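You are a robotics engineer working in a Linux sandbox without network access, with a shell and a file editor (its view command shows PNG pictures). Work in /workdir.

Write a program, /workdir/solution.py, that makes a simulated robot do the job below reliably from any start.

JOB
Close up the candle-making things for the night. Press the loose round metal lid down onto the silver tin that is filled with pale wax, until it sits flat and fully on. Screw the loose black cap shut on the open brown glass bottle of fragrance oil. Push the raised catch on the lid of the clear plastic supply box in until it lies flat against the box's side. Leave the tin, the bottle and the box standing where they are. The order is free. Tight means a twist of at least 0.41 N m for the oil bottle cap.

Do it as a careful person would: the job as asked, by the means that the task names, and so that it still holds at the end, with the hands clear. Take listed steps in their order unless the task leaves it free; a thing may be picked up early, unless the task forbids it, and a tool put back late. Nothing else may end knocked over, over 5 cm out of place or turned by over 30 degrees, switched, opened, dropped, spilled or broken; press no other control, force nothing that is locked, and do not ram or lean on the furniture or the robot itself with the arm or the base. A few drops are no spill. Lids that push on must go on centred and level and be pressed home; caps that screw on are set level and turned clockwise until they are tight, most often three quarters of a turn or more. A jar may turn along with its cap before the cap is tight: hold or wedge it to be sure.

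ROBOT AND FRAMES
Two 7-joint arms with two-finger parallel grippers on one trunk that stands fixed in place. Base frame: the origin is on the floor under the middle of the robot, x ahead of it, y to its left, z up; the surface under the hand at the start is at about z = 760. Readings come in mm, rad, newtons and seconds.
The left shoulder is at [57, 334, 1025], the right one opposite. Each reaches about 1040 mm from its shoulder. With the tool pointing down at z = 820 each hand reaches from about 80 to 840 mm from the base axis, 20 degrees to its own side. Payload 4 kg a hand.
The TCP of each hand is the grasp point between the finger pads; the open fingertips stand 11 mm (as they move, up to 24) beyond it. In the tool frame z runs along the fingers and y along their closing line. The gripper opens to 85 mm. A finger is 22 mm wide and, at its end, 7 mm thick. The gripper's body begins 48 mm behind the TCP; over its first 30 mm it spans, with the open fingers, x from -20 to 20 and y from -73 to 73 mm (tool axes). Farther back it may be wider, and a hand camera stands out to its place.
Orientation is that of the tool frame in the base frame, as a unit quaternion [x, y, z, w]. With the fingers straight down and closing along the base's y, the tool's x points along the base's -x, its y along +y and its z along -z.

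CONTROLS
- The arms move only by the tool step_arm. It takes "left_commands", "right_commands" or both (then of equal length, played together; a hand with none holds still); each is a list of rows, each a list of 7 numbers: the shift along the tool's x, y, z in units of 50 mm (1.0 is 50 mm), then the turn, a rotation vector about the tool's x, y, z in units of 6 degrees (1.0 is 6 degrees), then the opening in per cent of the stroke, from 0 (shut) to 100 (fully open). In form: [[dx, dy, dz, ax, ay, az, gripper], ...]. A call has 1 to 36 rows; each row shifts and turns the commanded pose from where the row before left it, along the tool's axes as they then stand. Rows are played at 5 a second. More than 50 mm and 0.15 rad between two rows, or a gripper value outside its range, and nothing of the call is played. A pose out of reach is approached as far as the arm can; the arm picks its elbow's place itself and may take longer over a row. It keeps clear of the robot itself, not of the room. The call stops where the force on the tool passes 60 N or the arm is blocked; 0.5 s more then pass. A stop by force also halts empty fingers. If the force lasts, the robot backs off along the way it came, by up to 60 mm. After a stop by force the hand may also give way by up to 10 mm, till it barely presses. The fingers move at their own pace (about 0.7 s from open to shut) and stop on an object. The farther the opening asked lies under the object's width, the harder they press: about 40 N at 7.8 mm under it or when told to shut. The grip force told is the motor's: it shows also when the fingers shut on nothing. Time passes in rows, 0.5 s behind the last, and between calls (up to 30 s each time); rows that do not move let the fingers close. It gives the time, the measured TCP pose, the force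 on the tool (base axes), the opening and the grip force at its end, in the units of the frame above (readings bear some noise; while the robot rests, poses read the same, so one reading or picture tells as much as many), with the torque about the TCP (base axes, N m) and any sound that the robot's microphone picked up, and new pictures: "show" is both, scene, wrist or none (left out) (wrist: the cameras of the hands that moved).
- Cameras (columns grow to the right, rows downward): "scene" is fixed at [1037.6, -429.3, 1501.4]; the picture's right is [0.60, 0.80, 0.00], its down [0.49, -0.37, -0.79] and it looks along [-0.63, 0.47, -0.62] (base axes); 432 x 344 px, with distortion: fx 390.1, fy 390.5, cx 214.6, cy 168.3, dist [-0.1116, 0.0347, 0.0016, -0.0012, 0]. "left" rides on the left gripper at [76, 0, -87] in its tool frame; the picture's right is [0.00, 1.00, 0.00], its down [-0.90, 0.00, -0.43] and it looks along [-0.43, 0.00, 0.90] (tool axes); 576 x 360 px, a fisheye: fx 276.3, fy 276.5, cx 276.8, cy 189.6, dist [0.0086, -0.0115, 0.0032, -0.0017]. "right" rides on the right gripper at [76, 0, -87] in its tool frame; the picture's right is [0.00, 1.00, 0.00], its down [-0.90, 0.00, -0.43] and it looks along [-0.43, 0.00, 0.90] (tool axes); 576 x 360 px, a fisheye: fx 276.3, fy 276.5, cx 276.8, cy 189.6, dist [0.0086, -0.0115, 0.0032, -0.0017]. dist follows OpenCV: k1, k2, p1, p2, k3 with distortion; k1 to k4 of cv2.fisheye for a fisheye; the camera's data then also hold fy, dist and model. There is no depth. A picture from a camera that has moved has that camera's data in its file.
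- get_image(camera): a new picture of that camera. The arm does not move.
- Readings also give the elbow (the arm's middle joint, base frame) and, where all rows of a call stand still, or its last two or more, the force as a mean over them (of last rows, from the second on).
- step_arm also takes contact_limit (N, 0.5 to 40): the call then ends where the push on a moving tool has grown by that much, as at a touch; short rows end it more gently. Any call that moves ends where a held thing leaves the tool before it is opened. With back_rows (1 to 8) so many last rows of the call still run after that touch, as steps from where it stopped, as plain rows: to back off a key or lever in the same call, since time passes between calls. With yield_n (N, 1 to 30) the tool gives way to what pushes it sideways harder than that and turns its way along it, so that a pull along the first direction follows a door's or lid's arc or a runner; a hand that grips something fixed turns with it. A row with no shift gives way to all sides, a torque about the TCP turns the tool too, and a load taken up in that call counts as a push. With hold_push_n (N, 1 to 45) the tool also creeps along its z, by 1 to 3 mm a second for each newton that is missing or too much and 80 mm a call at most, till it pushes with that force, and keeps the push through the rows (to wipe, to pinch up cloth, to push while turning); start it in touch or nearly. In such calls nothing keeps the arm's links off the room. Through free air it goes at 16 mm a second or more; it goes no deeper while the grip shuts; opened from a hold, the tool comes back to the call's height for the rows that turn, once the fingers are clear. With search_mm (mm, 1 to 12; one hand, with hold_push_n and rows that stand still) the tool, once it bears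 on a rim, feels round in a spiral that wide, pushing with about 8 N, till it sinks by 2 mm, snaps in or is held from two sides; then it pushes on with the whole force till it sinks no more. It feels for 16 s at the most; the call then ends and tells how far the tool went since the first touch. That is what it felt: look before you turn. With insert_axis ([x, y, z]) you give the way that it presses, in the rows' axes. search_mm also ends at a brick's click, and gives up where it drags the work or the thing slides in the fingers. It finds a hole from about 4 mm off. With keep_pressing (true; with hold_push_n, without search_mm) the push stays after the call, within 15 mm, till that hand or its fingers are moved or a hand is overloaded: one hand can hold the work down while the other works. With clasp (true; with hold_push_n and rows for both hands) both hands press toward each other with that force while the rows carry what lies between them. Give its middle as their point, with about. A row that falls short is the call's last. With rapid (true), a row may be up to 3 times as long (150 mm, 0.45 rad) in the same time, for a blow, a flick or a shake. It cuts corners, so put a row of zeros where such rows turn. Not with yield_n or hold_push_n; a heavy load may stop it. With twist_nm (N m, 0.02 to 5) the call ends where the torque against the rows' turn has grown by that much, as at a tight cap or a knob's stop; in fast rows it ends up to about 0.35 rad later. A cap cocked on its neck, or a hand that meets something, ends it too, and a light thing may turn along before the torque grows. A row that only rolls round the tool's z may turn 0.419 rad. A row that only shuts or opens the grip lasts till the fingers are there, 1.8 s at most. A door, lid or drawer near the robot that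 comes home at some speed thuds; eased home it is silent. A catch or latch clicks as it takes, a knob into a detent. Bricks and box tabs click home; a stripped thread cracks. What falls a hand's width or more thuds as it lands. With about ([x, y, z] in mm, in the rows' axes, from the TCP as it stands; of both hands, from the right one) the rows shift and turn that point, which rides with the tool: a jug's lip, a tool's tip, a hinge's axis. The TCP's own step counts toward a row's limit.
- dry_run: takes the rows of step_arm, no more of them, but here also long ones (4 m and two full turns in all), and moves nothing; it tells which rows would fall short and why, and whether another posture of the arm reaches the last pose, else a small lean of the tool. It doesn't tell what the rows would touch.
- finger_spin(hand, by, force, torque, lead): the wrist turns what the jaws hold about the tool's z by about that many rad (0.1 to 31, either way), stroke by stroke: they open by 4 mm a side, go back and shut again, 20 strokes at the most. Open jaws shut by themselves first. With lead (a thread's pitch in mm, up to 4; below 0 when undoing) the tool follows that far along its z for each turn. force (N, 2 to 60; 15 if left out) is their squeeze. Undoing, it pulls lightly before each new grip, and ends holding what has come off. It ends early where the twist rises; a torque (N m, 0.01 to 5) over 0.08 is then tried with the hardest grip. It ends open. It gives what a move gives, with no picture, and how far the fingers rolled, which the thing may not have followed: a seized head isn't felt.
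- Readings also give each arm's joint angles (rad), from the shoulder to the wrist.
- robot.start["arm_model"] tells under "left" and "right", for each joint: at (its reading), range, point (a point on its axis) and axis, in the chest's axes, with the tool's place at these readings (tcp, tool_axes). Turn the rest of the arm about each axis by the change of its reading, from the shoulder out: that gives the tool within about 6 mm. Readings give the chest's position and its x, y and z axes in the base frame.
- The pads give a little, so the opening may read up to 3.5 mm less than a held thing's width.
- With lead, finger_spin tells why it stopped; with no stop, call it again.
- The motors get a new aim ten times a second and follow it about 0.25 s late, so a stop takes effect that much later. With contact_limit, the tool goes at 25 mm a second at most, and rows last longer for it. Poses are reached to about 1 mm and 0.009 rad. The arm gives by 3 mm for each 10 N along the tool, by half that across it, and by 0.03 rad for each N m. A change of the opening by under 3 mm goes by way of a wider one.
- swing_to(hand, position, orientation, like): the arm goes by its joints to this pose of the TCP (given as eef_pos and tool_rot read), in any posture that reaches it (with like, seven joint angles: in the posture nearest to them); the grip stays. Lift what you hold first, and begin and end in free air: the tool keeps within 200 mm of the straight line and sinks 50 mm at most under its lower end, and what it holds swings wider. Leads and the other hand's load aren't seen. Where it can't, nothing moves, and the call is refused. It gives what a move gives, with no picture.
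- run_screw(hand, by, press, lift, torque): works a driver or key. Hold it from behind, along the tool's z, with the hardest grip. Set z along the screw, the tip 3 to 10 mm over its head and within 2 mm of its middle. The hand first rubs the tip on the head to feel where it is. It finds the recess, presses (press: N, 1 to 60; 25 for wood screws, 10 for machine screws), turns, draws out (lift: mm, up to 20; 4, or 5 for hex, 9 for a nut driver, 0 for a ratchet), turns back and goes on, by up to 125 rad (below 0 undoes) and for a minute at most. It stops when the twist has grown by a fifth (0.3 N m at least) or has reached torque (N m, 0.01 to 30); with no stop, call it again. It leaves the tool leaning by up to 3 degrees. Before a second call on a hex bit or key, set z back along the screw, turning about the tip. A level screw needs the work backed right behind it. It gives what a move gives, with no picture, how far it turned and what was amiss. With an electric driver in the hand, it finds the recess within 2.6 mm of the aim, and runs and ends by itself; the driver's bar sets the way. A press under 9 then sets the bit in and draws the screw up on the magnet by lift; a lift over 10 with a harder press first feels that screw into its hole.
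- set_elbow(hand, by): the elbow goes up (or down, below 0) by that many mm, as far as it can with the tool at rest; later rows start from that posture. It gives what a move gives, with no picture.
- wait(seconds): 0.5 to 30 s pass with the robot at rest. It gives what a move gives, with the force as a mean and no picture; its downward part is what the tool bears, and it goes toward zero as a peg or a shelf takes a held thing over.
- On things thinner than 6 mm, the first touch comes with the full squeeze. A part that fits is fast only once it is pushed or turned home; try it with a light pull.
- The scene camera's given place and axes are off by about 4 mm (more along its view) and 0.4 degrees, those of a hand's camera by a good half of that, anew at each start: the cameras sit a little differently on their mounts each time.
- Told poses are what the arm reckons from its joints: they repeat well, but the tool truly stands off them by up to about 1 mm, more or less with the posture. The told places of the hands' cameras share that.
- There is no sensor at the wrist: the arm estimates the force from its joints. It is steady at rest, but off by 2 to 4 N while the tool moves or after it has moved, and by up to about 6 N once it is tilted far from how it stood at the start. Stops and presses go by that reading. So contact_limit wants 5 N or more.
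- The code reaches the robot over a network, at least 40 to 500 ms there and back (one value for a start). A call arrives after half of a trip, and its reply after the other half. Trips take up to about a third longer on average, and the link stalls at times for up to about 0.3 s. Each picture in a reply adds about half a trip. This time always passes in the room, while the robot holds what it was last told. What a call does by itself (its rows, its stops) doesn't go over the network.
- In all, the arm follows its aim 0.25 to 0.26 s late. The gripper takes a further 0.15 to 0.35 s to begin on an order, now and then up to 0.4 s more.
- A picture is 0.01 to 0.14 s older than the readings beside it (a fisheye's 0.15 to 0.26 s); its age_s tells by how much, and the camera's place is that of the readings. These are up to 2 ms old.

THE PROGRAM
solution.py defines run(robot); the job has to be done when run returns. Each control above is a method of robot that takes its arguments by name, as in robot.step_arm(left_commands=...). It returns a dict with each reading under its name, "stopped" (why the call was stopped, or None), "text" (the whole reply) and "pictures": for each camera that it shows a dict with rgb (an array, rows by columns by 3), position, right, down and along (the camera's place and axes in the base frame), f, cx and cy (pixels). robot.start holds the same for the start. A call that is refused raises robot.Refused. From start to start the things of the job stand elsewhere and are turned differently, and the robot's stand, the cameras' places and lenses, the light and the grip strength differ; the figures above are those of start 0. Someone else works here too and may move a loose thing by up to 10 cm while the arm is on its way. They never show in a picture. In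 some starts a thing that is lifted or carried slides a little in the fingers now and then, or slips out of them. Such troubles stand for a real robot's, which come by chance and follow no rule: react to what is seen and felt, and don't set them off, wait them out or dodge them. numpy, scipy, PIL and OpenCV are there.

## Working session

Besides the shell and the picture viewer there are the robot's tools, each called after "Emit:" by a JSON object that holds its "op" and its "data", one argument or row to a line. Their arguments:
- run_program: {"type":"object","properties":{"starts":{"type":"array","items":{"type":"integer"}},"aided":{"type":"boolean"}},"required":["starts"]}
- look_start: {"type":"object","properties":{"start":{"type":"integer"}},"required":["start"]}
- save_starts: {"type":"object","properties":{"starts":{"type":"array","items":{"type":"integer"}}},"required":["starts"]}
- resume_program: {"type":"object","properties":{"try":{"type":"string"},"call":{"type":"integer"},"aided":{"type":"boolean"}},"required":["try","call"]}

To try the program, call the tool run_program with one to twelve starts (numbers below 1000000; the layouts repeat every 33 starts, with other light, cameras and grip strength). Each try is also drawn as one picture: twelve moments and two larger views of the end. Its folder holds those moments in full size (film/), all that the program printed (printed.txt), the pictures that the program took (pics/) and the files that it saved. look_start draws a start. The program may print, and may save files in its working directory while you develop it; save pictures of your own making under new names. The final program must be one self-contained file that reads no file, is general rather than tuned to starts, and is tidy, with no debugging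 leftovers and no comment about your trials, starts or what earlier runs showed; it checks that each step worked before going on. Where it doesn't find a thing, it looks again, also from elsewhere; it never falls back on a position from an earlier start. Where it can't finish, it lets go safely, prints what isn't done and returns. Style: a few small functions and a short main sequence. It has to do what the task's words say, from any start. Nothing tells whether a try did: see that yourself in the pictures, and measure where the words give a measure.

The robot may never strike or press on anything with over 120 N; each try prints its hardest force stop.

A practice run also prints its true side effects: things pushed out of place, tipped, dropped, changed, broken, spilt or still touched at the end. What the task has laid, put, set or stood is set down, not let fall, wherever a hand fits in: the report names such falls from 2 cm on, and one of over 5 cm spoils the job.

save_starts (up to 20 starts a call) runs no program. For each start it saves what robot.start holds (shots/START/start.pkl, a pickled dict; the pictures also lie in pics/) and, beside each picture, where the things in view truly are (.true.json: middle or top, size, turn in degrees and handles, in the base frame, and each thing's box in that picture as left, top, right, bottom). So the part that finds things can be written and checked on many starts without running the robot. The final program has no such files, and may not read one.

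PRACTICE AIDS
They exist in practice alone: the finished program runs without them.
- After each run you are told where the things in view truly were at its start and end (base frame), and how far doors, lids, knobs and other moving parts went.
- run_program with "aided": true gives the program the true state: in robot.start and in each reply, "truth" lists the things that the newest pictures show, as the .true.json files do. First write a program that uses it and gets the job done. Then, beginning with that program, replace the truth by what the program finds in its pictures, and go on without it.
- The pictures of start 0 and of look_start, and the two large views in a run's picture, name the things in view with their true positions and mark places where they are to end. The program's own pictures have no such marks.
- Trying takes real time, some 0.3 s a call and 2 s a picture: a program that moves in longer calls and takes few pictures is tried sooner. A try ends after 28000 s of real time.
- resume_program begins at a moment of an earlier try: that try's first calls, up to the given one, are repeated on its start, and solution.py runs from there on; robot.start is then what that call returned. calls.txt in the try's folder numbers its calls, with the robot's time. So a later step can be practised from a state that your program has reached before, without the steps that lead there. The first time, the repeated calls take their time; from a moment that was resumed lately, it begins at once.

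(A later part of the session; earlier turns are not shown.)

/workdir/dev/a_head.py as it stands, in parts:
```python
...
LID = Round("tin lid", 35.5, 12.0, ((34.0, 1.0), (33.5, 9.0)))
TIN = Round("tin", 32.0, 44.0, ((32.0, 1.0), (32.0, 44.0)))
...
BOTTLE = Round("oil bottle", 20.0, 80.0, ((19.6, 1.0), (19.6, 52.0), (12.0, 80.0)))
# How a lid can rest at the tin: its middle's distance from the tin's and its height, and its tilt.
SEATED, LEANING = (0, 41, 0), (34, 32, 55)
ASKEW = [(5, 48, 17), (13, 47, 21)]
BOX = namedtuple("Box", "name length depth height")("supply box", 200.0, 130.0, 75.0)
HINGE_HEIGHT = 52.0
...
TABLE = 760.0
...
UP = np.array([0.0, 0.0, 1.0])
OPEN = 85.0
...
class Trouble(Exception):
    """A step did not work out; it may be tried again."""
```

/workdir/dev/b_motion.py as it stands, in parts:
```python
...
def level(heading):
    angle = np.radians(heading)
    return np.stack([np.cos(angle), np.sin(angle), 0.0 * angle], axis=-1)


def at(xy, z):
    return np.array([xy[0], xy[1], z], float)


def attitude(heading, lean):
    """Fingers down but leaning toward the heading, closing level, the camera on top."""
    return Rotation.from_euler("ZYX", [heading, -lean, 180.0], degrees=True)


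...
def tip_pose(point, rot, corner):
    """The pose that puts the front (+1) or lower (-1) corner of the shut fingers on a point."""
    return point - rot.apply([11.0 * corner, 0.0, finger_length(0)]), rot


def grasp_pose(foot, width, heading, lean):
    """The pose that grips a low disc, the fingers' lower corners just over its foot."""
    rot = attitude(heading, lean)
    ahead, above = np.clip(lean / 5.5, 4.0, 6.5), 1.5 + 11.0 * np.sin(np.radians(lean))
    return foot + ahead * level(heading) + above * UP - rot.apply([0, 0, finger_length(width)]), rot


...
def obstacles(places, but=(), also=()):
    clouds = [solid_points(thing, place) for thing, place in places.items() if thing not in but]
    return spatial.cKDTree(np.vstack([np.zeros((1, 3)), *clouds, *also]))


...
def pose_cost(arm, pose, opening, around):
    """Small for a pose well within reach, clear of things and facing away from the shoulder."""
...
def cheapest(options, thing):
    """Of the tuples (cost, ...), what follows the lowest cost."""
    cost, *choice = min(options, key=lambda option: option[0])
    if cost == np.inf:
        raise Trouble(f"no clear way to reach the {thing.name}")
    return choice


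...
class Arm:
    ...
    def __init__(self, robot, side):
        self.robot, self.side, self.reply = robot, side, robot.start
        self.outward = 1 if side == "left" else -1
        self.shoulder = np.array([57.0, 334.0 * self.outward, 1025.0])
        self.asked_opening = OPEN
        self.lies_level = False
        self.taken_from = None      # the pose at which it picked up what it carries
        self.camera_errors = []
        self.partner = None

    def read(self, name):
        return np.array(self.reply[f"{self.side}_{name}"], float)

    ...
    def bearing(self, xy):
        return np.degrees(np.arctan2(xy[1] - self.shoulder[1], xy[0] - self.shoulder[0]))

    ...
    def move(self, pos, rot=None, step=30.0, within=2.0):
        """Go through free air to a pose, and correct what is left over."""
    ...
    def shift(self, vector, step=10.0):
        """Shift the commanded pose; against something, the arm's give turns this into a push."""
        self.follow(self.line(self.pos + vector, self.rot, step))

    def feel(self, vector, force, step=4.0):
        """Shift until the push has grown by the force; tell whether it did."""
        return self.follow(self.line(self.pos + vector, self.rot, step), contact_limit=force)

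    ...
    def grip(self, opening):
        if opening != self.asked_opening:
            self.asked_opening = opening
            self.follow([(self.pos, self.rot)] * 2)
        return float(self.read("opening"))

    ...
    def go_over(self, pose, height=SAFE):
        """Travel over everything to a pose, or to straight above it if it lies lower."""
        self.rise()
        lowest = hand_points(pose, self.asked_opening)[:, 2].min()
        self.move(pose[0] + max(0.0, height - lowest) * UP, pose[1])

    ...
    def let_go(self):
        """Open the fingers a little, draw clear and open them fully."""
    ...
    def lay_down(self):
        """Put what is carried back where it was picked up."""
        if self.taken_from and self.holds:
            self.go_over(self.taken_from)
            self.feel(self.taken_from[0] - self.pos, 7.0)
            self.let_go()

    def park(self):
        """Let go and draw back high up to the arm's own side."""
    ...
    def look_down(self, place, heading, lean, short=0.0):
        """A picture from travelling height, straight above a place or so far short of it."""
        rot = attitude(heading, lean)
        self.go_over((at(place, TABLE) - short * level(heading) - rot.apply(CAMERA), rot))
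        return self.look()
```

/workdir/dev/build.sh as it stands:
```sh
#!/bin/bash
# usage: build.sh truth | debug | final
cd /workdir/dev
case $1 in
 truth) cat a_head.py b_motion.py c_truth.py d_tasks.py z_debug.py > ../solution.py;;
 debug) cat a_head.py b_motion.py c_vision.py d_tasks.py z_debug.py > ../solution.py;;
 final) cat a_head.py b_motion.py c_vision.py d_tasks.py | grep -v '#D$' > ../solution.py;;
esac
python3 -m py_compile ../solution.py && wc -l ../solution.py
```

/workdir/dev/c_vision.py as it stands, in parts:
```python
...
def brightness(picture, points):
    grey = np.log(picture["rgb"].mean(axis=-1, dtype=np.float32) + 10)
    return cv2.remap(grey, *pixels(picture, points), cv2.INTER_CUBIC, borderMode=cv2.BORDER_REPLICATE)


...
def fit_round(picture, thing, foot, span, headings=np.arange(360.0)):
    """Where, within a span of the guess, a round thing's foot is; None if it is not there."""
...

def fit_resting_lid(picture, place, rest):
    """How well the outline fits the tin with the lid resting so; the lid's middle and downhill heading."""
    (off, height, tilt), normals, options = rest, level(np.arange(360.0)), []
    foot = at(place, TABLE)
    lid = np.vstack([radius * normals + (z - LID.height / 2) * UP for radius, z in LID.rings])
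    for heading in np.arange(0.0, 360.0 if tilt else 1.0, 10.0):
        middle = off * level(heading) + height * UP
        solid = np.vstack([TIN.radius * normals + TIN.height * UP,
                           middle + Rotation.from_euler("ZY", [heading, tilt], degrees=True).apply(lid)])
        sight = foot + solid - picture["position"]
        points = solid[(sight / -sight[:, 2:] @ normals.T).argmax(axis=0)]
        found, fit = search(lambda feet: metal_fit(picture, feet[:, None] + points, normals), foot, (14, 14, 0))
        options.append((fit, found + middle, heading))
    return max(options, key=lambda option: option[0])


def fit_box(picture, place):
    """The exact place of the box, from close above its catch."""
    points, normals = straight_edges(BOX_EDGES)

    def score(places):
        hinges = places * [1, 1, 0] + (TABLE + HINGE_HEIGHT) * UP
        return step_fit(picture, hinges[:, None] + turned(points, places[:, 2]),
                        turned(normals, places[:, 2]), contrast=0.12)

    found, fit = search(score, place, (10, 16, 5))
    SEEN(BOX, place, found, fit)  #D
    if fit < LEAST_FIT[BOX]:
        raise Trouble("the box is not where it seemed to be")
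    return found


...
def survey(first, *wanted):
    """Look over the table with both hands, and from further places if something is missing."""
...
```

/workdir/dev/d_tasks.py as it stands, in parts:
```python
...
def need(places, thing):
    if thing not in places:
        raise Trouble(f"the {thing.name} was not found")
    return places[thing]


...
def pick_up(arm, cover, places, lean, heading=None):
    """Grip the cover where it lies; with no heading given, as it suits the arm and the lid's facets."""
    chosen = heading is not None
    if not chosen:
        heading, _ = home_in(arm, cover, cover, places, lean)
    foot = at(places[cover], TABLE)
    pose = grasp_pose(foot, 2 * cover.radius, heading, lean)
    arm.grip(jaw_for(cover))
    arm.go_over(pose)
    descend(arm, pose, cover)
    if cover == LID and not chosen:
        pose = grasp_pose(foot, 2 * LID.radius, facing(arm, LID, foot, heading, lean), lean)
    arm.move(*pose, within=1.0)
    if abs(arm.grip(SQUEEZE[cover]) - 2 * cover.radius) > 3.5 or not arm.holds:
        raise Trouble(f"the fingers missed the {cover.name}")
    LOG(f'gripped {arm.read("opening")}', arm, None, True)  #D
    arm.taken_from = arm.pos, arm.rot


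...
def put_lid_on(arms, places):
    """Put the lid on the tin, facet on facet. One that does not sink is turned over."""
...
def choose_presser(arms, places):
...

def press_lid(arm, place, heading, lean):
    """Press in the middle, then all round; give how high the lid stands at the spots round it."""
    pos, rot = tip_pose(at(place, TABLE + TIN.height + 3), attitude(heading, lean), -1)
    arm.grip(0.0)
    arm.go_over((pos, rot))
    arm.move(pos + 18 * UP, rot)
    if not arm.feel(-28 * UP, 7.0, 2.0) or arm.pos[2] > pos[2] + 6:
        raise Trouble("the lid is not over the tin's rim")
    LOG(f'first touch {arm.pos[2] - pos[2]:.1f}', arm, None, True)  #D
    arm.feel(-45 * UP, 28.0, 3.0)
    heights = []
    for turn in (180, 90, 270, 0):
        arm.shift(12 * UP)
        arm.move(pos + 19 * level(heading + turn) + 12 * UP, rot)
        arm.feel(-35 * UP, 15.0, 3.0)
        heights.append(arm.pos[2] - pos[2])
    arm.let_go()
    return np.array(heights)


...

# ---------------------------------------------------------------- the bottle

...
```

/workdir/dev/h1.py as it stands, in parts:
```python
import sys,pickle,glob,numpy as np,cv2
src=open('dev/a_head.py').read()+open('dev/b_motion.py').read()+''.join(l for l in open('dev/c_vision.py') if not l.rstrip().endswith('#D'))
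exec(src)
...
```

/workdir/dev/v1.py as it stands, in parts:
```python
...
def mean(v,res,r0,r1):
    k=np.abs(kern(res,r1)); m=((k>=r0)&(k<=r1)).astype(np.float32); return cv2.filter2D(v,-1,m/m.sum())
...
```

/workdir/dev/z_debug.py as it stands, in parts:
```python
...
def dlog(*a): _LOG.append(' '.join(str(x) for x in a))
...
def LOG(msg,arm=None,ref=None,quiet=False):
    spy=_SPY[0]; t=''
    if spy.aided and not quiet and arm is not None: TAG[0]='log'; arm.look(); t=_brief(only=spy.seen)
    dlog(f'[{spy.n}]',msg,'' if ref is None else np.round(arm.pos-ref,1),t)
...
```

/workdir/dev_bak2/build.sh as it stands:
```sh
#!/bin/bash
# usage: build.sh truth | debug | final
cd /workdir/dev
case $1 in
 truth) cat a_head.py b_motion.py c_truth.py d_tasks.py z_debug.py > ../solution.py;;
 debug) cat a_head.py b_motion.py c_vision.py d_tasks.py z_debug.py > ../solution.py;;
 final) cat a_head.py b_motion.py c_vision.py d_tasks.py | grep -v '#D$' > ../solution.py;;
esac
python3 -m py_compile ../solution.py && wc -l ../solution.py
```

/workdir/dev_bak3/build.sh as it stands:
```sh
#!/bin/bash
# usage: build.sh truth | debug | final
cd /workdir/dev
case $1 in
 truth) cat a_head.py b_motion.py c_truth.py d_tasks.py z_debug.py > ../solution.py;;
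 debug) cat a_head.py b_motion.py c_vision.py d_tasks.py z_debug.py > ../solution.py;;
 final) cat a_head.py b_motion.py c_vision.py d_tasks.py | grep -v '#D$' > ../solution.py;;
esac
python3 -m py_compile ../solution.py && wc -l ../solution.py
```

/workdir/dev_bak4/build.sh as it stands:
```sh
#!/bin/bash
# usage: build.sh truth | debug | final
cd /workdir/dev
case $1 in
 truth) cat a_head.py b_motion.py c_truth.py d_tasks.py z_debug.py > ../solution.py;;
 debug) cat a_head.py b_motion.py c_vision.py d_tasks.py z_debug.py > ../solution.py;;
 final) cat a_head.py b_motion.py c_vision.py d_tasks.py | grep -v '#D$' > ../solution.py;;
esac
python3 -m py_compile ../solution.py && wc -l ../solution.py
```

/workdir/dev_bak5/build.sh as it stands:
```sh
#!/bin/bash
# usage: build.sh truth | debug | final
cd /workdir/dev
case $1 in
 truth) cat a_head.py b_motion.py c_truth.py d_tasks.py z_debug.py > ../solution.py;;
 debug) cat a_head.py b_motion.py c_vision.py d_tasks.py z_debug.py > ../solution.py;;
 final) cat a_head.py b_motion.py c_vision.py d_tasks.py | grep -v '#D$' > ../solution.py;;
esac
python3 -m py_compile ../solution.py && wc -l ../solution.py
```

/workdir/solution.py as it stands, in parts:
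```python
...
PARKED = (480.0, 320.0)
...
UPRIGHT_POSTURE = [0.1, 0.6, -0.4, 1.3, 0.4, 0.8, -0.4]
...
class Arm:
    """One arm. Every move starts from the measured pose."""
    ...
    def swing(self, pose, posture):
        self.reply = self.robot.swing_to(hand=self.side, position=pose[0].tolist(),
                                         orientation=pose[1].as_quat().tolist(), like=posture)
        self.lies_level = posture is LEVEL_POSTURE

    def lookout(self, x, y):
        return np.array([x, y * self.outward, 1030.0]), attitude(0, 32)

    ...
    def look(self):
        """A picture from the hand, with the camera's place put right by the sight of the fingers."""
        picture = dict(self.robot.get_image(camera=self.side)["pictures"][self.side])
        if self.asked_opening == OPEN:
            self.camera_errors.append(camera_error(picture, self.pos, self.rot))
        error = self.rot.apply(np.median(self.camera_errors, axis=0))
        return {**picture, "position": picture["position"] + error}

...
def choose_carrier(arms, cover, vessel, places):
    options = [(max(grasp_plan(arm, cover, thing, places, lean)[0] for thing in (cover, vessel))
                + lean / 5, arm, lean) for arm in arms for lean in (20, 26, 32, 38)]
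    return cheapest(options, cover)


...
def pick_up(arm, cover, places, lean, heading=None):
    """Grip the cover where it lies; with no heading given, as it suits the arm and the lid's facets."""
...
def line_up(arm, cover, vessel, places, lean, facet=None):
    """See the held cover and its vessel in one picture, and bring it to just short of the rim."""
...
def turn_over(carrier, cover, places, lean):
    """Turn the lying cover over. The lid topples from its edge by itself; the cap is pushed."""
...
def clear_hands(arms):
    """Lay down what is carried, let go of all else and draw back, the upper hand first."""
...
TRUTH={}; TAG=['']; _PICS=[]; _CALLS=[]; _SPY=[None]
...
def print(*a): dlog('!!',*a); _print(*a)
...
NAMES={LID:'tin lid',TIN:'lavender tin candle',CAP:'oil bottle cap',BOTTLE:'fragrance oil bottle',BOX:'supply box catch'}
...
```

```bash
cd /workdir; cp -r dev dev_bak6; python3 - <<'E'
import re
def sub(f,a,b):
    s=open(f).read(); assert s.count(a)==1,(f,a,s.count(a)); open(f,'w').write(s.replace(a,b))
sub('dev/a_head.py','''# How a lid can rest at the tin: its middle's distance from the tin's and its height, and its tilt.
SEATED, LEANING = (0, 41, 0), (34, 32, 55)
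ASKEW = [(5, 48, 17), (13, 47, 21)]
''','')
s=open('dev/c_vision.py').read()
i,j=s.index('def fit_resting_lid'),s.index('def fit_box')
s=s[:i]+'''def leaning_side(picture, place):
    """The heading from the tin to a lid that leans on it and hides the cloth's weave; else None."""
    normals = level(np.arange(360.0))
    rings = brightness(picture, at(place, TABLE + TIN.height) + np.arange(39, 46)[:, None, None] * normals)
    grain = np.minimum(np.abs(rings - np.roll(rings, 2, axis=1)), 0.15).mean(axis=0)
    grain = ndimage.uniform_filter1d(grain, 50, mode="wrap")
    smooth = np.maximum(0, 0.8 - grain / np.median(grain))
    x, y, _ = smooth @ normals
    dlog('   leaning', smooth.max().round(2), np.degrees(np.arctan2(y, x)).round())  #D
    return np.degrees(np.arctan2(y, x)) if smooth.max() > 0.3 else None


'''+s[j:]
open('dev/c_vision.py','w').write(s)
sub('dev/b_motion.py','''    cost, *choice = min(options, key=lambda option: option[0])
''','''    cost, *choice = min(options, key=lambda option: option[0], default=[np.inf])
''')
sub('dev/b_motion.py','''        self.taken_from = None      # the pose at which it picked up what it carries
''','''        self.load = None            # the cover that it carries
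        self.origins = {}           # for each cover, the pose at which it last took it off the table
''')
sub('dev/b_motion.py','''        self.taken_from = None
        if self.lies''','''        self.load = None
        if self.lies''')
sub('dev/b_motion.py','''        """Put what is carried back where it was picked up."""
        if self.taken_from and self.holds:
            self.go_over(self.taken_from)
            self.feel(self.taken_from[0] - self.pos, 7.0)
''','''        """Put what is carried back where it lay on the table."""
        if self.load and self.holds:
            self.go_over(self.origins[self.load])
            self.feel(self.origins[self.load][0] - self.pos, 7.0)
''')
sub('dev/d_tasks.py','''    arm.taken_from = arm.pos, arm.rot
''','''    arm.load, arm.origins[cover] = cover, (arm.pos, arm.rot)
''')
s=open('dev/d_tasks.py').read()
i,j=s.index('def press_lid'),s.index('# ---------------------------------------------------------------- the bottle')
s=s[:i]+'''def lid_on_tin(arm, place, heading):
    """Look down on the tin; give the picture and the foot of the lid on it, or None."""
    TAG[0] = 'inspect tin lid on'  #D
    picture = arm.look_down(place, heading, 20)
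    return picture, fit_round(picture, LID, at(place, TABLE + TIN.height - 8), (16, 16, 0))


def take_lid_off(looker, places):
    """Carry a lid that leans on the tin, or lies askew on its rim, back to the table."""
    looker.let_go()
    picture, foot = lid_on_tin(looker, places[TIN], looker.bearing(places[TIN]))
    side, headings = leaning_side(picture, places[TIN] if foot is None else foot), range(0, 360, 10)
    if side is not None:
        foot = at(places[TIN], TABLE + 27) + (TIN.radius + 2) * level(side)
        headings = side + np.r_[-20:21:10, 160:201:10]
    if foot is None:
        return
    around = obstacles(places, but=(TIN,))
    poses = [grasp_pose(foot, 2 * LID.radius, *angles) for angles in product(headings, (20, 32))]
    arm, pose = cheapest([(pose_cost(arm, pose, OPEN, around), arm, pose) for pose in poses
                          for arm in (looker, looker.partner) if LID in arm.origins], LID)
    arm.partner.park()
    arm.go_over(pose)
    arm.feel(pose[0] - arm.pos, 8.0, 5.0)
    arm.grip(2 * TIN.radius + 1)    # too wide to take the tin along
    LOG(f'take off {side} {(arm.pos - pose[0]).round()} w {arm.read("opening")}', arm)  #D
    arm.load = LID
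    arm.lay_down()


def press_lid(arm, place, heading, lean):
    """Press in the middle, then all round, and feel the lid's height; False if it is not over the rim."""
    pos, rot = tip_pose(at(place, TABLE + TIN.height + 3), attitude(heading, lean), -1)
    arm.grip(0.0)
    arm.go_over((pos, rot))
    arm.move(pos + 18 * UP, rot)
    arm.feel(-28 * UP, 7.0, 2.0)
    LOG(f'first touch {arm.pos[2] - pos[2]:.1f}', arm, None, True)  #D
    if not -3.5 < arm.pos[2] - pos[2] < 4.5:
        return False
    arm.feel(-45 * UP, 28.0, 3.0)
    heights = []
    for turn in (180, 90, 270, 0):
        arm.shift(12 * UP)
        arm.move(pos + 19 * level(heading + turn) + 12 * UP, rot)
        arm.feel(-35 * UP, 15.0, 3.0)
        heights.append(arm.pos[2] - pos[2])
    arm.let_go()
    LOG(f'heights {arm.side} {lean} {np.round(heights, 1)}', arm)  #D
    if np.abs(heights).max() > 3 or np.ptp(heights) > 1.5:
        raise Trouble("the lid does not sit flat and fully on")
    return True


def close_tin(arms):
    places = survey(arms[0], LID)
    need(places, TIN)
    if LID in places:
        put_lid_on(arms, places)
        del places[LID]
    arm, heading, lean = choose_presser(arms, places)
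    arm.partner.park()
    _, foot = lid_on_tin(arm, places[TIN], heading)
    if foot is None or not press_lid(arm, foot, heading, lean):
        take_lid_off(arm, places)
        raise Trouble("the lid was not on the tin")


'''+s[j:]
open('dev/d_tasks.py','w').write(s)
E
grep -n taken_from dev/[a-d]_*.py; grep -h "first touch\|heights" runs/048_*/log.txt runs/038_*/log.txt| cut -c1-60 | awk '{$1="";print}' | sort | uniq -c | sort -k2 | head -70; grep RES runs/049_*/log.txt | grep -v back | cut -c1-120
```

```text
      1  first touch -0.1
      1  first touch 0.3
      1  first touch 0.7
      2  first touch 0.9
      5  first touch 1.0
      2  first touch 1.1
      2  first touch 1.2
      1  first touch 1.3
      3  first touch 1.4
      2  first touch 1.5
      1  first touch 1.7
      1  first touch 2.1
      1  first touch 2.8
      1  heights left 14 [ 0.1 -0.1 0.1 -0.1] lid [774, 168,
      1  heights left 14 [ 0.1 -0.2 -0.1 -0.1] lid [785, 304, 8
      1  heights left 14 [ 0.2 -0.1 0.2 0.4] lid [758, 133,
      1  heights left 14 [-0.1 -0.2 0. 0.1] lid [796, 290,
      1  heights left 14 [-0.1 -0.3 -0.3 0.1] lid [722, 30, 8
      1  heights left 14 [-0.2 0. -0.1 0. ] lid [792, 225, 8
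      1  heights left 14 [-0.3 -0.2 -0.2 -0.3] lid [784, 337, 8
      1  heights left 14 [0.3 0.2 0.2 0.2] lid [726, 47, 800] y
      1  heights left 14 [0.8 0.7 0.8 0.8] lid [784, 333, 800]
      1  heights left 20 [ 0.1 0.1 0.2 -0. ] lid [791, 143, 8
      1  heights left 20 [-0.4 -0.1 -0.5 -0.3] lid [802, 62, 80
      1  heights left 20 [-0.5 -0.5 -0.4 -0.4] lid [801, 132, 8
      1  heights left 20 [0.2 0.4 0.2 0.1] lid [834, 357, 800]
      1  heights left 26 [-0.2 -0.2 -0.2 -0.4] lid [856, 346,
      1  heights left 26 [0.3 0.2 0.2 0.1] lid [809, 53, 800]
      1  heights left 26 [1.5 1.5 1.4 1.5] lid [852, 117, 800]
      1  heights left 8 [-0. -0. -0.2 -0.1] lid [726, 300, 80
      1  heights left 8 [-0.3 -0.4 -0.3 -0.2] lid [721, 150, 80
      1  heights left 8 [-0.6 -0.2 -0.5 -0.3] lid [764, 192, 8
      1  heights left 8 [-0.9 -0.9 -1. -0.8] lid [739, 205, 8
      1  heights left 8 [-1.2 -1.1 -1.3 -1.1] lid [759, 182, 80
      1  heights left 8 [0.1 0.2 0.2 0.2] lid [753, 293, 800]
      1  heights left 8 [0.7 0.6 0.6 0.8] lid [744, 268, 800] y
runs/049_start122/log.txt:RES (-25, 16, 0, 0) off 100.0 dir 176 z 766.0 tilt 180
runs/049_start122/log.txt:RES upside down
runs/049_start122/log.txt:RES (0, 14, 0, 12) off 35.0 dir 85 z 792.0 tilt 55
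runs/049_start122/log.txt:RES (-9, 3, 12, 0) off 11.0 dir -172 z 808.0 tilt 21
runs/049_start122/log.txt:RES (0, 3, 0, 12) off 35.0 dir 88 z 792.0 tilt 53
runs/049_start122/log.txt:RES (-12, 15, 0, 6) off 35.0 dir 158 z 792.0 tilt 55
runs/049_start122/log.txt:RES (-25, 50, 0, 0) off 119.0 dir 172 z 766.0 tilt 180
runs/049_start122/log.txt:RES upside down
runs/049_start122/log.txt:RES (-40, 30, 0, 0) off 106.0 dir -164 z 766.0 tilt 0
runs/049_start122/log.txt:RES (3, 3, 12, 0) off 5.0 dir -8 z 808.0 tilt 18
runs/049_start122/log.txt:RES (-55, 56, 0, 0) off 34.0 dir -162 z 792.0 tilt 54
runs/049_start139/log.txt:RES (-25, 16, 0, 0) off 95.0 dir 178 z 766.0 tilt 180
runs/049_start139/log.txt:RES upside down
runs/049_start139/log.txt:RES (0, 14, 0, 12) off 34.0 dir 84 z 792.0 tilt 54
runs/049_start139/log.txt:RES (-9, 3, 12, 0) off 12.0 dir 186 z 808.0 tilt 22
runs/049_start139/log.txt:RES (0, 3, 0, 12) off 16.0 dir 80 z 806.0 tilt 22
runs/049_start139/log.txt:RES (-12, 15, 0, 6) off 35.0 dir 137 z 792.0 tilt 54
runs/049_start139/log.txt:RES (-25, 50, 0, 0) off 110.0 dir 192 z 766.0 tilt 180
runs/049_start139/log.txt:RES upside down
runs/049_start139/log.txt:RES (-40, 30, 0, 0) off 34.0 dir 180 z 793.0 tilt 60
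runs/049_start139/log.txt:RES (3, 3, 12, 0) off 4.0 dir 4 z 807.0 tilt 16
runs/049_start139/log.txt:RES (-55, 56, 0, 0) off 33.0 dir 169 z 793.0 tilt 57
```

```bash
cd /workdir; cat > dev/x15.py <<'E'

DROPS=[(-9,3,12,0),(0,14,0,12),(3,3,12,0),(0,3,0,-9),(0,2,0,0),(-55,56,0,0),(8,3,0,6),(14,14,0,-8)]
def _state():
    l,t=TRUTH['tin lid'],TRUTH[NAMES[TIN]]; c=np.array(l['centre']); off=c-t['centre']
    return f"off {np.hypot(*off[:2]):.0f} dir {np.degrees(np.arctan2(off[1],off[0])):.0f} z {c[2]} tilt {l['tilt']} tin {t['centre']} {t['tilt']}"
def _run(robot):
    arms = [Arm(robot, "left"), Arm(robot, "right")]
    for arm, partner in zip(arms, arms[::-1]):
        arm.partner = partner
        arm.swing(arm.lookout(*PARKED), UPRIGHT_POSTURE)
    places=survey(arms[0],LID)
    arm,lean=choose_carrier(arms,LID,TIN,places)
    for drop in DROPS:
      try:
        places[LID]=at(TRUTH['tin lid']['centre'],0); places[TIN]=at(TRUTH[NAMES[TIN]]['centre'],0)
        if TRUTH['tin lid']['centre'][2]>770: dlog('RES stuck'); return
        if TRUTH['tin lid']['tilt']>150: turn_over(arm,LID,places,lean); arm.look(); places[LID]=at(TRUTH['tin lid']['centre'],0)
        pick_up(arm,LID,places,lean,arm.bearing(places[LID]))
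        aim=line_up(arm,LID,TIN,places,lean)
        arm.move(*aim.pose(drop[0],max(14,drop[1]),0,drop[3])); arm.move(*aim.pose(*drop),step=5.0); arm.grip(85.0); arm.park(); arm.look()
        dlog('RES',drop,_state())
      except Trouble as e:
        print(e); clear_hands(arms); arm.look()
      for k in range(3):
        if TRUTH['tin lid']['centre'][2]<770: break
        try: close_tin(arms); dlog('RES closed')
        except Trouble as e: print(e)
        clear_hands(arms); arm.look(); dlog('RES     ->',_state())
E
bash dev/build.sh debug; cat dev/x15.py >> solution.py
```

```text
1222 ../solution.py
```

Emit:
{"op": "run_program", "data": {
  "starts": [144,152,161],
  "aided": true
}}

```text
start 144: the program ran to its end; ended at 188 s after 122 calls; force stops 0; side effects: none; picture: runs/050_start144/film.png
truly, at the start (base frame, mm): lavender tin candle middle [728.0, 180.0, 782.0], turned -177.0 degrees; fragrance oil bottle middle [621.0, -7.0, 800.0], turned 53.0 degrees; supply box catch middle [598.0, -170.0, 813.0], turned to 80.0 degrees (shut 0.0, open 80.0); tin lid middle [580.0, 250.0, 766.0], turned -90.0 degrees; oil bottle cap middle [580.0, 80.0, 766.0], turned -90.0 degrees; dye bottle middle [638.0, -221.0, 805.0], turned -176.0 degrees; dye bottle cap middle [637.0, -167.0, 805.0], turned -178.0 degrees; dye bottle cap middle [639.0, -239.0, 805.0], turned -176.0 degrees; dye bottle middle [637.0, -149.0, 805.0], turned -178.0 degrees; supply box lid middle [669.0, -170.0, 829.0], turned to -0.0 degrees (shut 0.0, open 115.0); long tealight wick middle [638.0, -98.0, 810.0], turned -90.0 degrees; dye bottle cap middle [627.0, -183.0, 774.0], turned -178.0 degrees; dye bottle middle [629.0, -226.0, 774.0], turned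 3.0 degrees; dye bottle middle [627.0, -165.0, 774.0], turned -178.0 degrees; dye bottle cap middle [630.0, -244.0, 774.0], turned 3.0 degrees; long tealight wick middle [672.0, -210.0, 810.0], turned -90.0 degrees
truly, at the end (base frame, mm): lavender tin candle middle [728.0, 180.0, 782.0], turned -177.0 degrees; fragrance oil bottle middle [621.0, -7.0, 800.0], turned 53.0 degrees; supply box catch middle [598.0, -170.0, 813.0], turned to 80.0 degrees (shut 0.0, open 80.0); dye bottle cap middle [639.0, -239.0, 805.0], turned -176.0 degrees; dye bottle middle [638.0, -221.0, 805.0], turned -176.0 degrees; dye bottle cap middle [630.0, -244.0, 774.0], turned 3.0 degrees; dye bottle middle [629.0, -226.0, 774.0], turned 3.0 degrees; supply box lid middle [669.0, -170.0, 829.0], turned to -0.0 degrees (shut 0.0, open 115.0); dye bottle cap middle [637.0, -167.0, 805.0], turned -178.0 degrees; long tealight wick middle [672.0, -210.0, 810.0], turned -90.0 degrees; dye bottle cap middle [657.0, -248.0, 774.0], turned 2.0 degrees; dye bottle middle [657.0, -230.0, 774.0], turned 2.0 degrees; dye bottle middle [637.0, -149.0, 805.0], turned -178.0 degrees; dye bottle cap middle [627.0, -183.0, 774.0], turned -178.0 degrees; long tealight wick middle [700.0, -232.0, 810.0], turned -90.0 degrees; lift-out tray middle [670.0, -170.0, 804.0], turned -90.0 degrees
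truly, parts that move: supply box catch turns from 0 (shut) to 80 (open) degrees: 80 at the start, 80 to 80 on the way, 80 at the end; supply box lid turns from 0 (shut) to 115 (open) degrees: -0 at the start, -0 to -0 on the way, -0 at the end
no clear way to reach the tin lid
no clear way to reach the tin lid
no clear way to reach the tin lid

start 152: the program ran to its end; ended at 627 s after 394 calls; force stops 0; side effects: none; picture: runs/050_start152/film.png
truly, at the start (base frame, mm): lavender tin candle middle [716.0, 150.0, 782.0], turned -167.0 degrees; fragrance oil bottle middle [627.0, -65.0, 800.0], turned -10.0 degrees; supply box catch middle [698.0, -170.0, 813.0], turned to 80.0 degrees (shut 0.0, open 80.0); oil bottle cap middle [680.0, 80.0, 766.0], turned -90.0 degrees; dye bottle cap middle [737.0, -167.0, 805.0], turned -178.0 degrees; dye bottle middle [737.0, -150.0, 805.0], turned -178.0 degrees; dye bottle middle [738.0, -222.0, 805.0], turned -176.0 degrees; tin lid middle [680.0, 250.0, 766.0], turned -90.0 degrees; dye bottle cap middle [739.0, -239.0, 805.0], turned -176.0 degrees; supply box lid middle [769.0, -170.0, 829.0], turned to -0.0 degrees (shut 0.0, open 115.0); long tealight wick middle [738.0, -98.0, 810.0], turned -90.0 degrees; dye bottle middle [727.0, -166.0, 774.0], turned -178.0 degrees; dye bottle middle [729.0, -227.0, 774.0], turned 3.0 degrees; dye bottle cap middle [730.0, -244.0, 774.0], turned 3.0 degrees; dye bottle cap middle [734.0, -122.0, 774.0], turned 172.0 degrees; dye bottle middle [737.0, -105.0, 774.0], turned 172.0 degrees
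truly, at the end (base frame, mm): lavender tin candle middle [657.0, 264.0, 782.0], turned -159.0 degrees; fragrance oil bottle middle [627.0, -65.0, 800.0], turned -10.0 degrees; supply box catch middle [698.0, -170.0, 813.0], turned to 80.0 degrees (shut 0.0, open 80.0); tin lid middle [711.0, 249.0, 788.0], turned -41.0 degrees; dye bottle cap middle [739.0, -239.0, 805.0], turned -176.0 degrees; dye bottle middle [738.0, -222.0, 805.0], turned -176.0 degrees; dye bottle cap middle [730.0, -244.0, 774.0], turned 3.0 degrees; dye bottle middle [729.0, -227.0, 774.0], turned 3.0 degrees; dye bottle cap middle [737.0, -167.0, 805.0], turned -178.0 degrees; dye bottle cap middle [727.0, -183.0, 774.0], turned -178.0 degrees; supply box lid middle [769.0, -170.0, 829.0], turned to -0.0 degrees (shut 0.0, open 115.0); dye bottle middle [737.0, -150.0, 805.0], turned -178.0 degrees; dye bottle cap middle [757.0, -248.0, 774.0], turned 2.0 degrees; long tealight wick middle [772.0, -210.0, 810.0], turned -90.0 degrees; dye bottle middle [757.0, -231.0, 774.0], turned 2.0 degrees; dye bottle middle [727.0, -166.0, 774.0], turned -178.0 degrees
truly, parts that move: supply box catch turns from 0 (shut) to 80 (open) degrees: 80 at the start, 80 to 80 on the way, 80 at the end; supply box lid turns from 0 (shut) to 115 (open) degrees: -0 at the start, -0 to -0 on the way, -0 at the end
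the lid was not on the tin
the lid was not on the tin
the lid was not on the tin
the lid was not on the tin
the lid was not on the tin
the lid was not on the tin

start 161: the program ran to its end; ended at 604 s after 379 calls; force stops 0; side effects: none; picture: runs/050_start161/film.png
truly, at the start (base frame, mm): lavender tin candle middle [831.0, 289.0, 782.0], turned 86.0 degrees; fragrance oil bottle middle [680.0, 20.0, 800.0], turned -165.0 degrees; supply box catch middle [698.0, -170.0, 813.0], turned to 80.0 degrees (shut 0.0, open 80.0); dye bottle middle [737.0, -150.0, 805.0], turned -178.0 degrees; dye bottle cap middle [737.0, -167.0, 805.0], turned -178.0 degrees; long tealight wick middle [738.0, -98.0, 810.0], turned -90.0 degrees; dye bottle middle [738.0, -222.0, 805.0], turned -176.0 degrees; supply box lid middle [769.0, -170.0, 829.0], turned to -0.0 degrees (shut 0.0, open 115.0); dye bottle middle [727.0, -166.0, 774.0], turned -178.0 degrees; dye bottle cap middle [739.0, -239.0, 805.0], turned -176.0 degrees; dye bottle cap middle [727.0, -183.0, 774.0], turned -178.0 degrees; dye bottle cap middle [734.0, -122.0, 774.0], turned 172.0 degrees; dye bottle middle [737.0, -105.0, 774.0], turned 172.0 degrees; dye bottle middle [729.0, -227.0, 774.0], turned 3.0 degrees; dye bottle middle [779.0, -131.0, 805.0], turned 12.0 degrees; lift-out tray middle [770.0, -170.0, 804.0], turned -90.0 degrees
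truly, at the end (base frame, mm): lavender tin candle middle [832.0, 274.0, 782.0], turned 84.0 degrees; fragrance oil bottle middle [680.0, 20.0, 800.0], turned -165.0 degrees; supply box catch middle [698.0, -170.0, 813.0], turned to 80.0 degrees (shut 0.0, open 80.0); dye bottle cap middle [739.0, -239.0, 805.0], turned -176.0 degrees; dye bottle middle [738.0, -222.0, 805.0], turned -176.0 degrees; dye bottle cap middle [730.0, -244.0, 774.0], turned 3.0 degrees; dye bottle middle [729.0, -227.0, 774.0], turned 3.0 degrees; dye bottle cap middle [737.0, -167.0, 805.0], turned -178.0 degrees; dye bottle cap middle [727.0, -183.0, 774.0], turned -178.0 degrees; supply box lid middle [769.0, -170.0, 829.0], turned to -0.0 degrees (shut 0.0, open 115.0); dye bottle cap middle [757.0, -248.0, 774.0], turned 2.0 degrees; dye bottle middle [737.0, -150.0, 805.0], turned -178.0 degrees; long tealight wick middle [772.0, -210.0, 810.0], turned -90.0 degrees; dye bottle middle [757.0, -231.0, 774.0], turned 2.0 degrees; dye bottle middle [727.0, -166.0, 774.0], turned -178.0 degrees; lift-out tray middle [770.0, -170.0, 804.0], turned -90.0 degrees
truly, parts that move: supply box catch turns from 0 (shut) to 80 (open) degrees: 80 at the start, 80 to 80 on the way, 80 at the end; supply box lid turns from 0 (shut) to 115 (open) degrees: -0 at the start, -0 to -0 on the way, -0 at the end
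the lid was not on the tin
the lid was not on the tin
the lid was not on the tin
the lid was not on the tin
the lid was not on the tin
no clear way to reach the tin lid
```

```bash
cd /workdir; for s in 144 152 161; do echo == $s; grep -E "RES|take off|leaning|first touch|!!|fit tin lid 360" runs/050_start$s/log.txt | cut -c1-190; done
```

```text
== 144
RES (-9, 3, 12, 0) off 11 dir 165 z 807.0 tilt 20 tin [728.0, 180.0, 782.0] 0
!! no clear way to reach the tin lid
RES     -> off 11 dir 165 z 807.0 tilt 20 tin [728.0, 180.0, 782.0] 0
!! no clear way to reach the tin lid
RES     -> off 11 dir 165 z 807.0 tilt 20 tin [728.0, 180.0, 782.0] 0
!! no clear way to reach the tin lid
RES     -> off 11 dir 165 z 807.0 tilt 20 tin [728.0, 180.0, 782.0] 0
RES stuck
== 152
RES (-9, 3, 12, 0) off 13 dir 180 z 807.0 tilt 23 tin [716.0, 150.0, 782.0] 0
   [62] fit tin lid 360 0.55 moved [-0.2 -0.5  0. ] err [ 2.8  2.5 -5. ]
[67] first touch 8.2  
   [71] fit tin lid 360 0.52 moved [-0.5 -1.9  0. ] err [ 2.5  2.1 -5. ]
   leaning 0.0 0.0
[75] take off None [0. 1. 1.] w 71.2  lid [706, 151, 808] y-99 t22; candle [717, 151, 782] y-166 t0; cap [680, 80, 766] y-90 t0; bottle [627, -65, 800] y-10 t0; catch [706, -170, 812] a80.0
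!! the lid was not on the tin
RES     -> off 103 dir 110 z 766.0 tilt 0 tin [717.0, 151.0, 782.0] 0
RES (0, 14, 0, 12) off 35 dir 92 z 792.0 tilt 55 tin [717.0, 151.0, 782.0] 0
   [132] fit tin lid 360 0.29 moved [-1.2  1.7  0. ] err [  0.8 -31.3  10. ]
   [134] fit tin lid 360 0.31 moved [-1.4  1.2  0. ] err [  0.6 -31.8  10. ]
   leaning 0.68 93.0
[138] take off 93.04998655946115 [ 1. -0.  1.] w 68.3  lid [718, 185, 793] y-100 t55; candle [722, 151, 782] y-168 t0; cap [680, 80, 766] y-90 t0; bottle [627, -65, 800] y-10 t0; catch [706,
!! the lid was not on the tin
RES     -> off 97 dir 100 z 766.0 tilt 0 tin [722.0, 151.0, 782.0] 0
RES (3, 3, 12, 0) off 6 dir -39 z 808.0 tilt 18 tin [721.0, 151.0, 782.0] 0
   [199] fit tin lid 360 0.55 moved [-2.1 -1.   0. ] err [ 1.9  2.  -6. ]
[204] first touch 8.2  
   [208] fit tin lid 360 0.53 moved [-3.6 -0.9  0. ] err [ 0.4  2.1 -6. ]
   leaning 0.0 0.0
[212] take off None [ 0. -1. -1.] w 70.7  lid [726, 147, 808] y-60 t18; candle [721, 151, 782] y-168 t0; cap [680, 80, 766] y-90 t0; bottle [627, -65, 800] y-10 t0; catch [706, -170, 812] a8
!! the lid was not on the tin
RES     -> off 94 dir 99 z 766.0 tilt 0 tin [720.0, 151.0, 782.0] 0
RES (0, 3, 0, -9) off 11 dir -95 z 807.0 tilt 20 tin [720.0, 151.0, 782.0] 0
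   [269] fit tin lid 360 0.48 moved [-1.1 -1.   0. ] err [ 2.4  3.  -5. ]
[274] first touch 9.6  
   [278] fit tin lid 360 0.48 moved [-0.9 -1.2  0. ] err [ 2.6  2.8 -5. ]
   leaning 0.0 0.0
[282] take off None [ 2. -0.  4.] w 69.2  lid [720, 142, 810] y-49 t22; candle [720, 146, 783] y-170 t2; cap [680, 80, 766] y-90 t0; bottle [627, -65, 800] y-10 t0; catch [706, -170, 812] a8
!! the lid was not on the tin
RES     -> off 4 dir -76 z 807.0 tilt 16 tin [702.0, 246.0, 782.0] 0
   [321] fit tin lid 360 0.53 moved [-2.5 -1.1  0. ] err [ 0.5  2.9 -5. ]
[326] first touch 7.8  
   [330] fit tin lid 360 0.55 moved [-2.9 -1.2  0. ] err [ 0.1  2.8 -5. ]
   leaning 0.0 0.0
[334] take off None [0. 1. 2.] w 69.5  lid [703, 244, 809] y-37 t19; candle [703, 247, 782] y-158 t0; cap [680, 80, 766] y-90 t0; bottle [627, -65, 800] y-10 t0; catch [706, -170, 812] a80.0
!! the lid was not on the tin
RES     -> off 52 dir -28 z 789.0 tilt 45 tin [658.0, 264.0, 782.0] 0
   [374] fit tin lid 360 0.33 moved [ 2.3 -1.5  0. ] err [-42.2  24.   13. ]
[379] first touch -10.6  
   [383] fit tin lid 360 0.37 moved [ 1.6 -1.2  0. ] err [-45.9  23.3  14. ]
   leaning 0.59 -26.0
[387] take off -26.184058764382826 [0. 0. 0.] w 65.3  lid [711, 248, 789] y-42 t45; candle [657, 264, 782] y-159 t0; cap [680, 80, 766] y-90 t0; bottle [627, -65, 800] y-10 t0; catch [706, -
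!! the lid was not on the tin
RES     -> off 56 dir -16 z 788.0 tilt 43 tin [657.0, 264.0, 782.0] 0
RES stuck
== 161
RES (-9, 3, 12, 0) off 12 dir 171 z 807.0 tilt 22 tin [831.0, 289.0, 782.0] 0
   [62] fit tin lid 360 0.52 moved [ 1.9 -2.   0. ] err [ 2.9 -0.5 -5. ]
[67] first touch 8.9  
   [71] fit tin lid 360 0.52 moved [ 2.2 -2.1  0. ] err [ 2.2 -0.6 -6. ]
   leaning 0.0 0.0
[75] take off None [ 1. -1.  1.] w 71.5  lid [821, 290, 807] y-92 t22; candle [832, 288, 782] y87 t0; cap [680, 80, 766] y-90 t0; bottle [680, 20, 800] y-165 t0; catch [706, -170, 812] a80.0
!! the lid was not on the tin
RES     -> off 155 dir -167 z 766.0 tilt 0 tin [832.0, 288.0, 782.0] 0
RES (0, 14, 0, 12) off 34 dir 71 z 792.0 tilt 55 tin [832.0, 288.0, 782.0] 0
   [132] fit tin lid 360 0.31 moved [3.5 3.6 0. ] err [ -7.5 -31.4  10. ]
   [134] fit tin lid 360 0.33 moved [-0.6  4.5  0. ] err [-11.6 -30.5  10. ]
   leaning 0.69 76.0
[138] take off 76.24326651913023 [-0. -1.  1.] w 70.1  lid [841, 322, 792] y-51 t54; candle [830, 288, 782] y87 t0; cap [680, 80, 766] y-90 t0; bottle [680, 20, 800] y-165 t0; catch [706, -1
!! the lid was not on the tin
RES     -> off 169 dir -168 z 766.0 tilt 0 tin [829.0, 288.0, 782.0] 0
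RES (3, 3, 12, 0) off 6 dir -9 z 807.0 tilt 17 tin [829.0, 288.0, 782.0] 0
   [195] fit tin lid 360 0.55 moved [-2.5 -2.8  0. ] err [-1.  -0.3 -5. ]
[200] first touch 7.0  
   [204] fit tin lid 360 0.57 moved [-3.4 -2.4  0. ] err [-0.9  0.1 -5. ]
   leaning 0.0 0.0
[208] take off None [-0.  1.  1.] w 71.3  lid [832, 289, 808] y-144 t17; candle [828, 290, 782] y88 t0; cap [680, 80, 766] y-90 t0; bottle [680, 20, 800] y-165 t0; catch [706, -170, 812] a80
!! the lid was not on the tin
RES     -> off 170 dir -168 z 766.0 tilt 0 tin [828.0, 290.0, 782.0] 0
RES (0, 3, 0, -9) off 11 dir -105 z 807.0 tilt 20 tin [828.0, 290.0, 782.0] 0
   [265] fit tin lid 360 0.55 moved [-0.8 -0.8  0. ] err [ 1.7  0.7 -5. ]
[270] first touch 8.5  
   [274] fit tin lid 360 0.56 moved [-1.4  0.   0. ] err [ 1.1  1.5 -5. ]
   leaning 0.03 90.0
[278] take off None [ 0. -1.  4.] w 66.7  lid [827, 273, 815] y-158 t40; candle [831, 283, 782] y85 t0; cap [680, 80, 766] y-90 t0; bottle [680, 20, 800] y-165 t0; catch [706, -170, 812] a80
!! the lid was not on the tin
RES     -> off 15 dir -110 z 806.0 tilt 23 tin [831.0, 283.0, 782.0] 0
   [315] fit tin lid 360 0.50 moved [0.9 0.4 0. ] err [ 0.9  1.4 -4. ]
[320] first touch 8.6  
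   [324] fit tin lid 360 0.47 moved [0.6 0.5 0. ] err [ 0.6  1.5 -4. ]
   leaning 0.17 78.0
[328] take off None [-1.  0.  1.] w 66.5  lid [826, 256, 814] y-170 t57; candle [833, 274, 782] y84 t0; cap [680, 80, 766] y-90 t0; bottle [680, 20, 800] y-165 t0; catch [706, -170, 812] a80
!! the lid was not on the tin
RES     -> off 35 dir -95 z 793.0 tilt 55 tin [833.0, 274.0, 782.0] 0
   [365] fit tin lid 360 0.33 moved [ 0.4 -4.   0. ] err [ 3.9 31.5  9. ]
[370] first touch -10.7  
   [374] fit tin lid 360 0.33 moved [-3.  -3.9  0. ] err [-0.5 41.6 12. ]
   leaning 0.72 -87.0
!! no clear way to reach the tin lid
RES     -> off 45 dir -91 z 790.0 tilt 47 tin [832.0, 274.0, 782.0] 0
RES stuck
```

```bash
cd /workdir; grep -E "survey|RES|!!" runs/050_start144/log.txt | cut -c1-200; grep -hE "survey" runs/050_start152/log.txt runs/050_start161/log.txt | cut -c1-200
```

```text
survey | tin 0.89/0.43 e2 | box 0.89/0.46 e1 | bottle 0.82/0.36 e2 | lid 0.62/0.26 e1 | cap 0.90/0.48 e1
RES (-9, 3, 12, 0) off 11 dir 165 z 807.0 tilt 20 tin [728.0, 180.0, 782.0] 0
survey | tin 0.72/0.24 e10 | box 0.89/0.47 e1 | bottle 0.83/0.37 e2 | lid 0.26/0.22 e650 | cap 0.92/0.49 e2
survey | tin 0.69/0.24 e10 | box 0.84/0.40 e2 | bottle 0.81/0.45 e2 | lid 0.46/0.24 e680 | cap 0.94/0.45 e0
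!! no clear way to reach the tin lid
RES     -> off 11 dir 165 z 807.0 tilt 20 tin [728.0, 180.0, 782.0] 0
survey | tin 0.71/0.23 e10 | box 0.89/0.47 e1 | bottle 0.82/0.35 e2 | lid 0.27/0.22 e650 | cap 0.90/0.49 e2
survey | tin 0.70/0.24 e10 | box 0.82/0.39 e1 | bottle 0.81/0.47 e2 | lid 0.45/0.25 e681 | cap 0.88/0.46 e2
!! no clear way to reach the tin lid
RES     -> off 11 dir 165 z 807.0 tilt 20 tin [728.0, 180.0, 782.0] 0
survey | tin 0.74/0.23 e10 | box 0.89/0.46 e1 | bottle 0.82/0.37 e4 | lid 0.28/0.21 e650 | cap 0.96/0.50 e1
survey | tin 0.71/0.24 e10 | box 0.82/0.38 e1 | bottle 0.81/0.48 e2 | lid 0.46/0.26 e679 | cap 0.91/0.46 e0
!! no clear way to reach the tin lid
RES     -> off 11 dir 165 z 807.0 tilt 20 tin [728.0, 180.0, 782.0] 0
RES stuck
survey | tin 0.92/0.29 e2 | box 0.71/0.39 e3 | bottle 0.80/0.27 e1 | lid 0.61/0.24 e2 | cap 0.96/0.42 e1
survey | tin 0.83/0.28 e12 | box 0.70/0.43 e3 | bottle 0.80/0.29 e1 | lid 0.22/0.22 e299 | cap 0.96/0.43 e1
survey | tin 0.80/0.25 e10 | box 0.73/0.41 e3 | bottle 0.80/0.37 e1 | lid 0.24/0.22 e649 | cap 0.96/0.48 e2
survey | tin 0.48/0.27 e2 | box 0.69/0.41 e2 | bottle 0.81/0.29 e1 | lid 0.23/0.23 e686 | cap 0.98/0.47 e2
survey | tin 0.46/0.26 e2 | box 0.76/0.40 e3 | bottle 0.80/0.36 e1 | lid 0.26/0.22 e686 | cap 0.97/0.48 e2
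survey | tin 0.63/0.25 e8 | box 0.71/0.40 e3 | bottle 0.80/0.28 e4 | lid 0.24/0.24 e223 | cap 0.97/0.46 e2
survey | tin 0.64/0.26 e9 | box 0.75/0.40 e3 | bottle 0.80/0.35 e1 | lid 0.25/0.23 e649 | cap 0.96/0.50 e2
survey | tin 0.50/0.27 e9 | box 0.71/0.41 e3 | bottle 0.80/0.28 e1 | lid 0.24/0.23 e283 | cap 0.97/0.46 e1
survey | tin 0.48/0.26 e7 | box 0.73/0.42 e2 | bottle 0.80/0.35 e1 | lid 0.25/0.22 e643 | cap 0.96/0.51 e1
survey | tin 0.66/0.28 e4 | box 0.73/0.45 e3 | bottle 0.80/0.28 e1 | lid 0.26/0.23 e240 | cap 0.97/0.44 e2
survey | tin 0.59/0.27 e4 | box 0.77/0.44 e3 | bottle 0.80/0.35 e1 | lid 0.25/0.24 e744 | cap 0.95/0.51 e2
survey | tin 0.81/0.27 e0 | box 0.71/0.44 e3 | bottle 0.80/0.27 e1 | lid 0.25/0.24 e230 | cap 0.97/0.45 e2
survey | tin 0.79/0.26 e2 | box 0.72/0.43 e2 | bottle 0.80/0.35 e1 | lid 0.24/0.23 e740 | cap 0.95/0.51 e2
survey | tin 0.90/0.35 e2 | box 0.70/0.41 e1 | bottle 0.79/0.27 e3 | lid 0.65/0.28 e1 | cap 0.89/0.42 e1
survey | tin 0.54/0.26 e12 | box 0.70/0.44 e1 | bottle 0.79/0.29 e3 | lid 0.23/0.23 e115 | cap 0.90/0.44 e1
survey | tin 0.55/0.28 e12 | box 0.76/0.43 e2 | bottle 0.79/0.40 e4 | lid 0.26/0.22 e762 | cap 0.86/0.48 e1
survey | tin 0.43/0.26 e3 | box 0.69/0.42 e2 | bottle 0.79/0.27 e3 | lid 0.25/0.21 e789 | cap 0.90/0.46 e1
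survey | tin 0.42/0.26 e3 | box 0.73/0.42 e2 | bottle 0.79/0.40 e3 | lid 0.27/0.21 e786 | cap 0.86/0.47 e1
survey | tin 0.63/0.28 e8 | box 0.70/0.43 e1 | bottle 0.80/0.30 e3 | lid 0.25/0.23 e109 | cap 0.89/0.40 e1
survey | tin 0.66/0.26 e8 | box 0.75/0.42 e1 | bottle 0.79/0.40 e4 | lid 0.28/0.24 e753 | cap 0.86/0.49 e1
survey | tin 0.59/0.27 e10 | box 0.68/0.45 e1 | bottle 0.80/0.28 e3 | lid 0.24/0.22 e749 | cap 0.90/0.43 e1
survey | tin 0.54/0.25 e10 | box 0.75/0.41 e1 | bottle 0.79/0.39 e4 | lid 0.26/0.21 e748 | cap 0.86/0.49 e1
survey | tin 0.50/0.25 e14 | box 0.70/0.43 e1 | bottle 0.79/0.27 e4 | lid 0.24/0.24 e130 | cap 0.90/0.45 e1
survey | tin 0.45/0.24 e14 | box 0.74/0.42 e2 | bottle 0.79/0.40 e3 | lid 0.26/0.24 e737 | cap 0.86/0.48 e1
survey | tin 0.43/0.26 e1 | box 0.69/0.43 e1 | bottle 0.79/0.28 e3 | lid 0.25/0.24 e157 | cap 0.89/0.47 e1
survey | tin 0.45/0.24 e1 | box 0.75/0.42 e2 | bottle 0.79/0.39 e4 | lid 0.28/0.24 e704 | cap 0.86/0.48 e1
```

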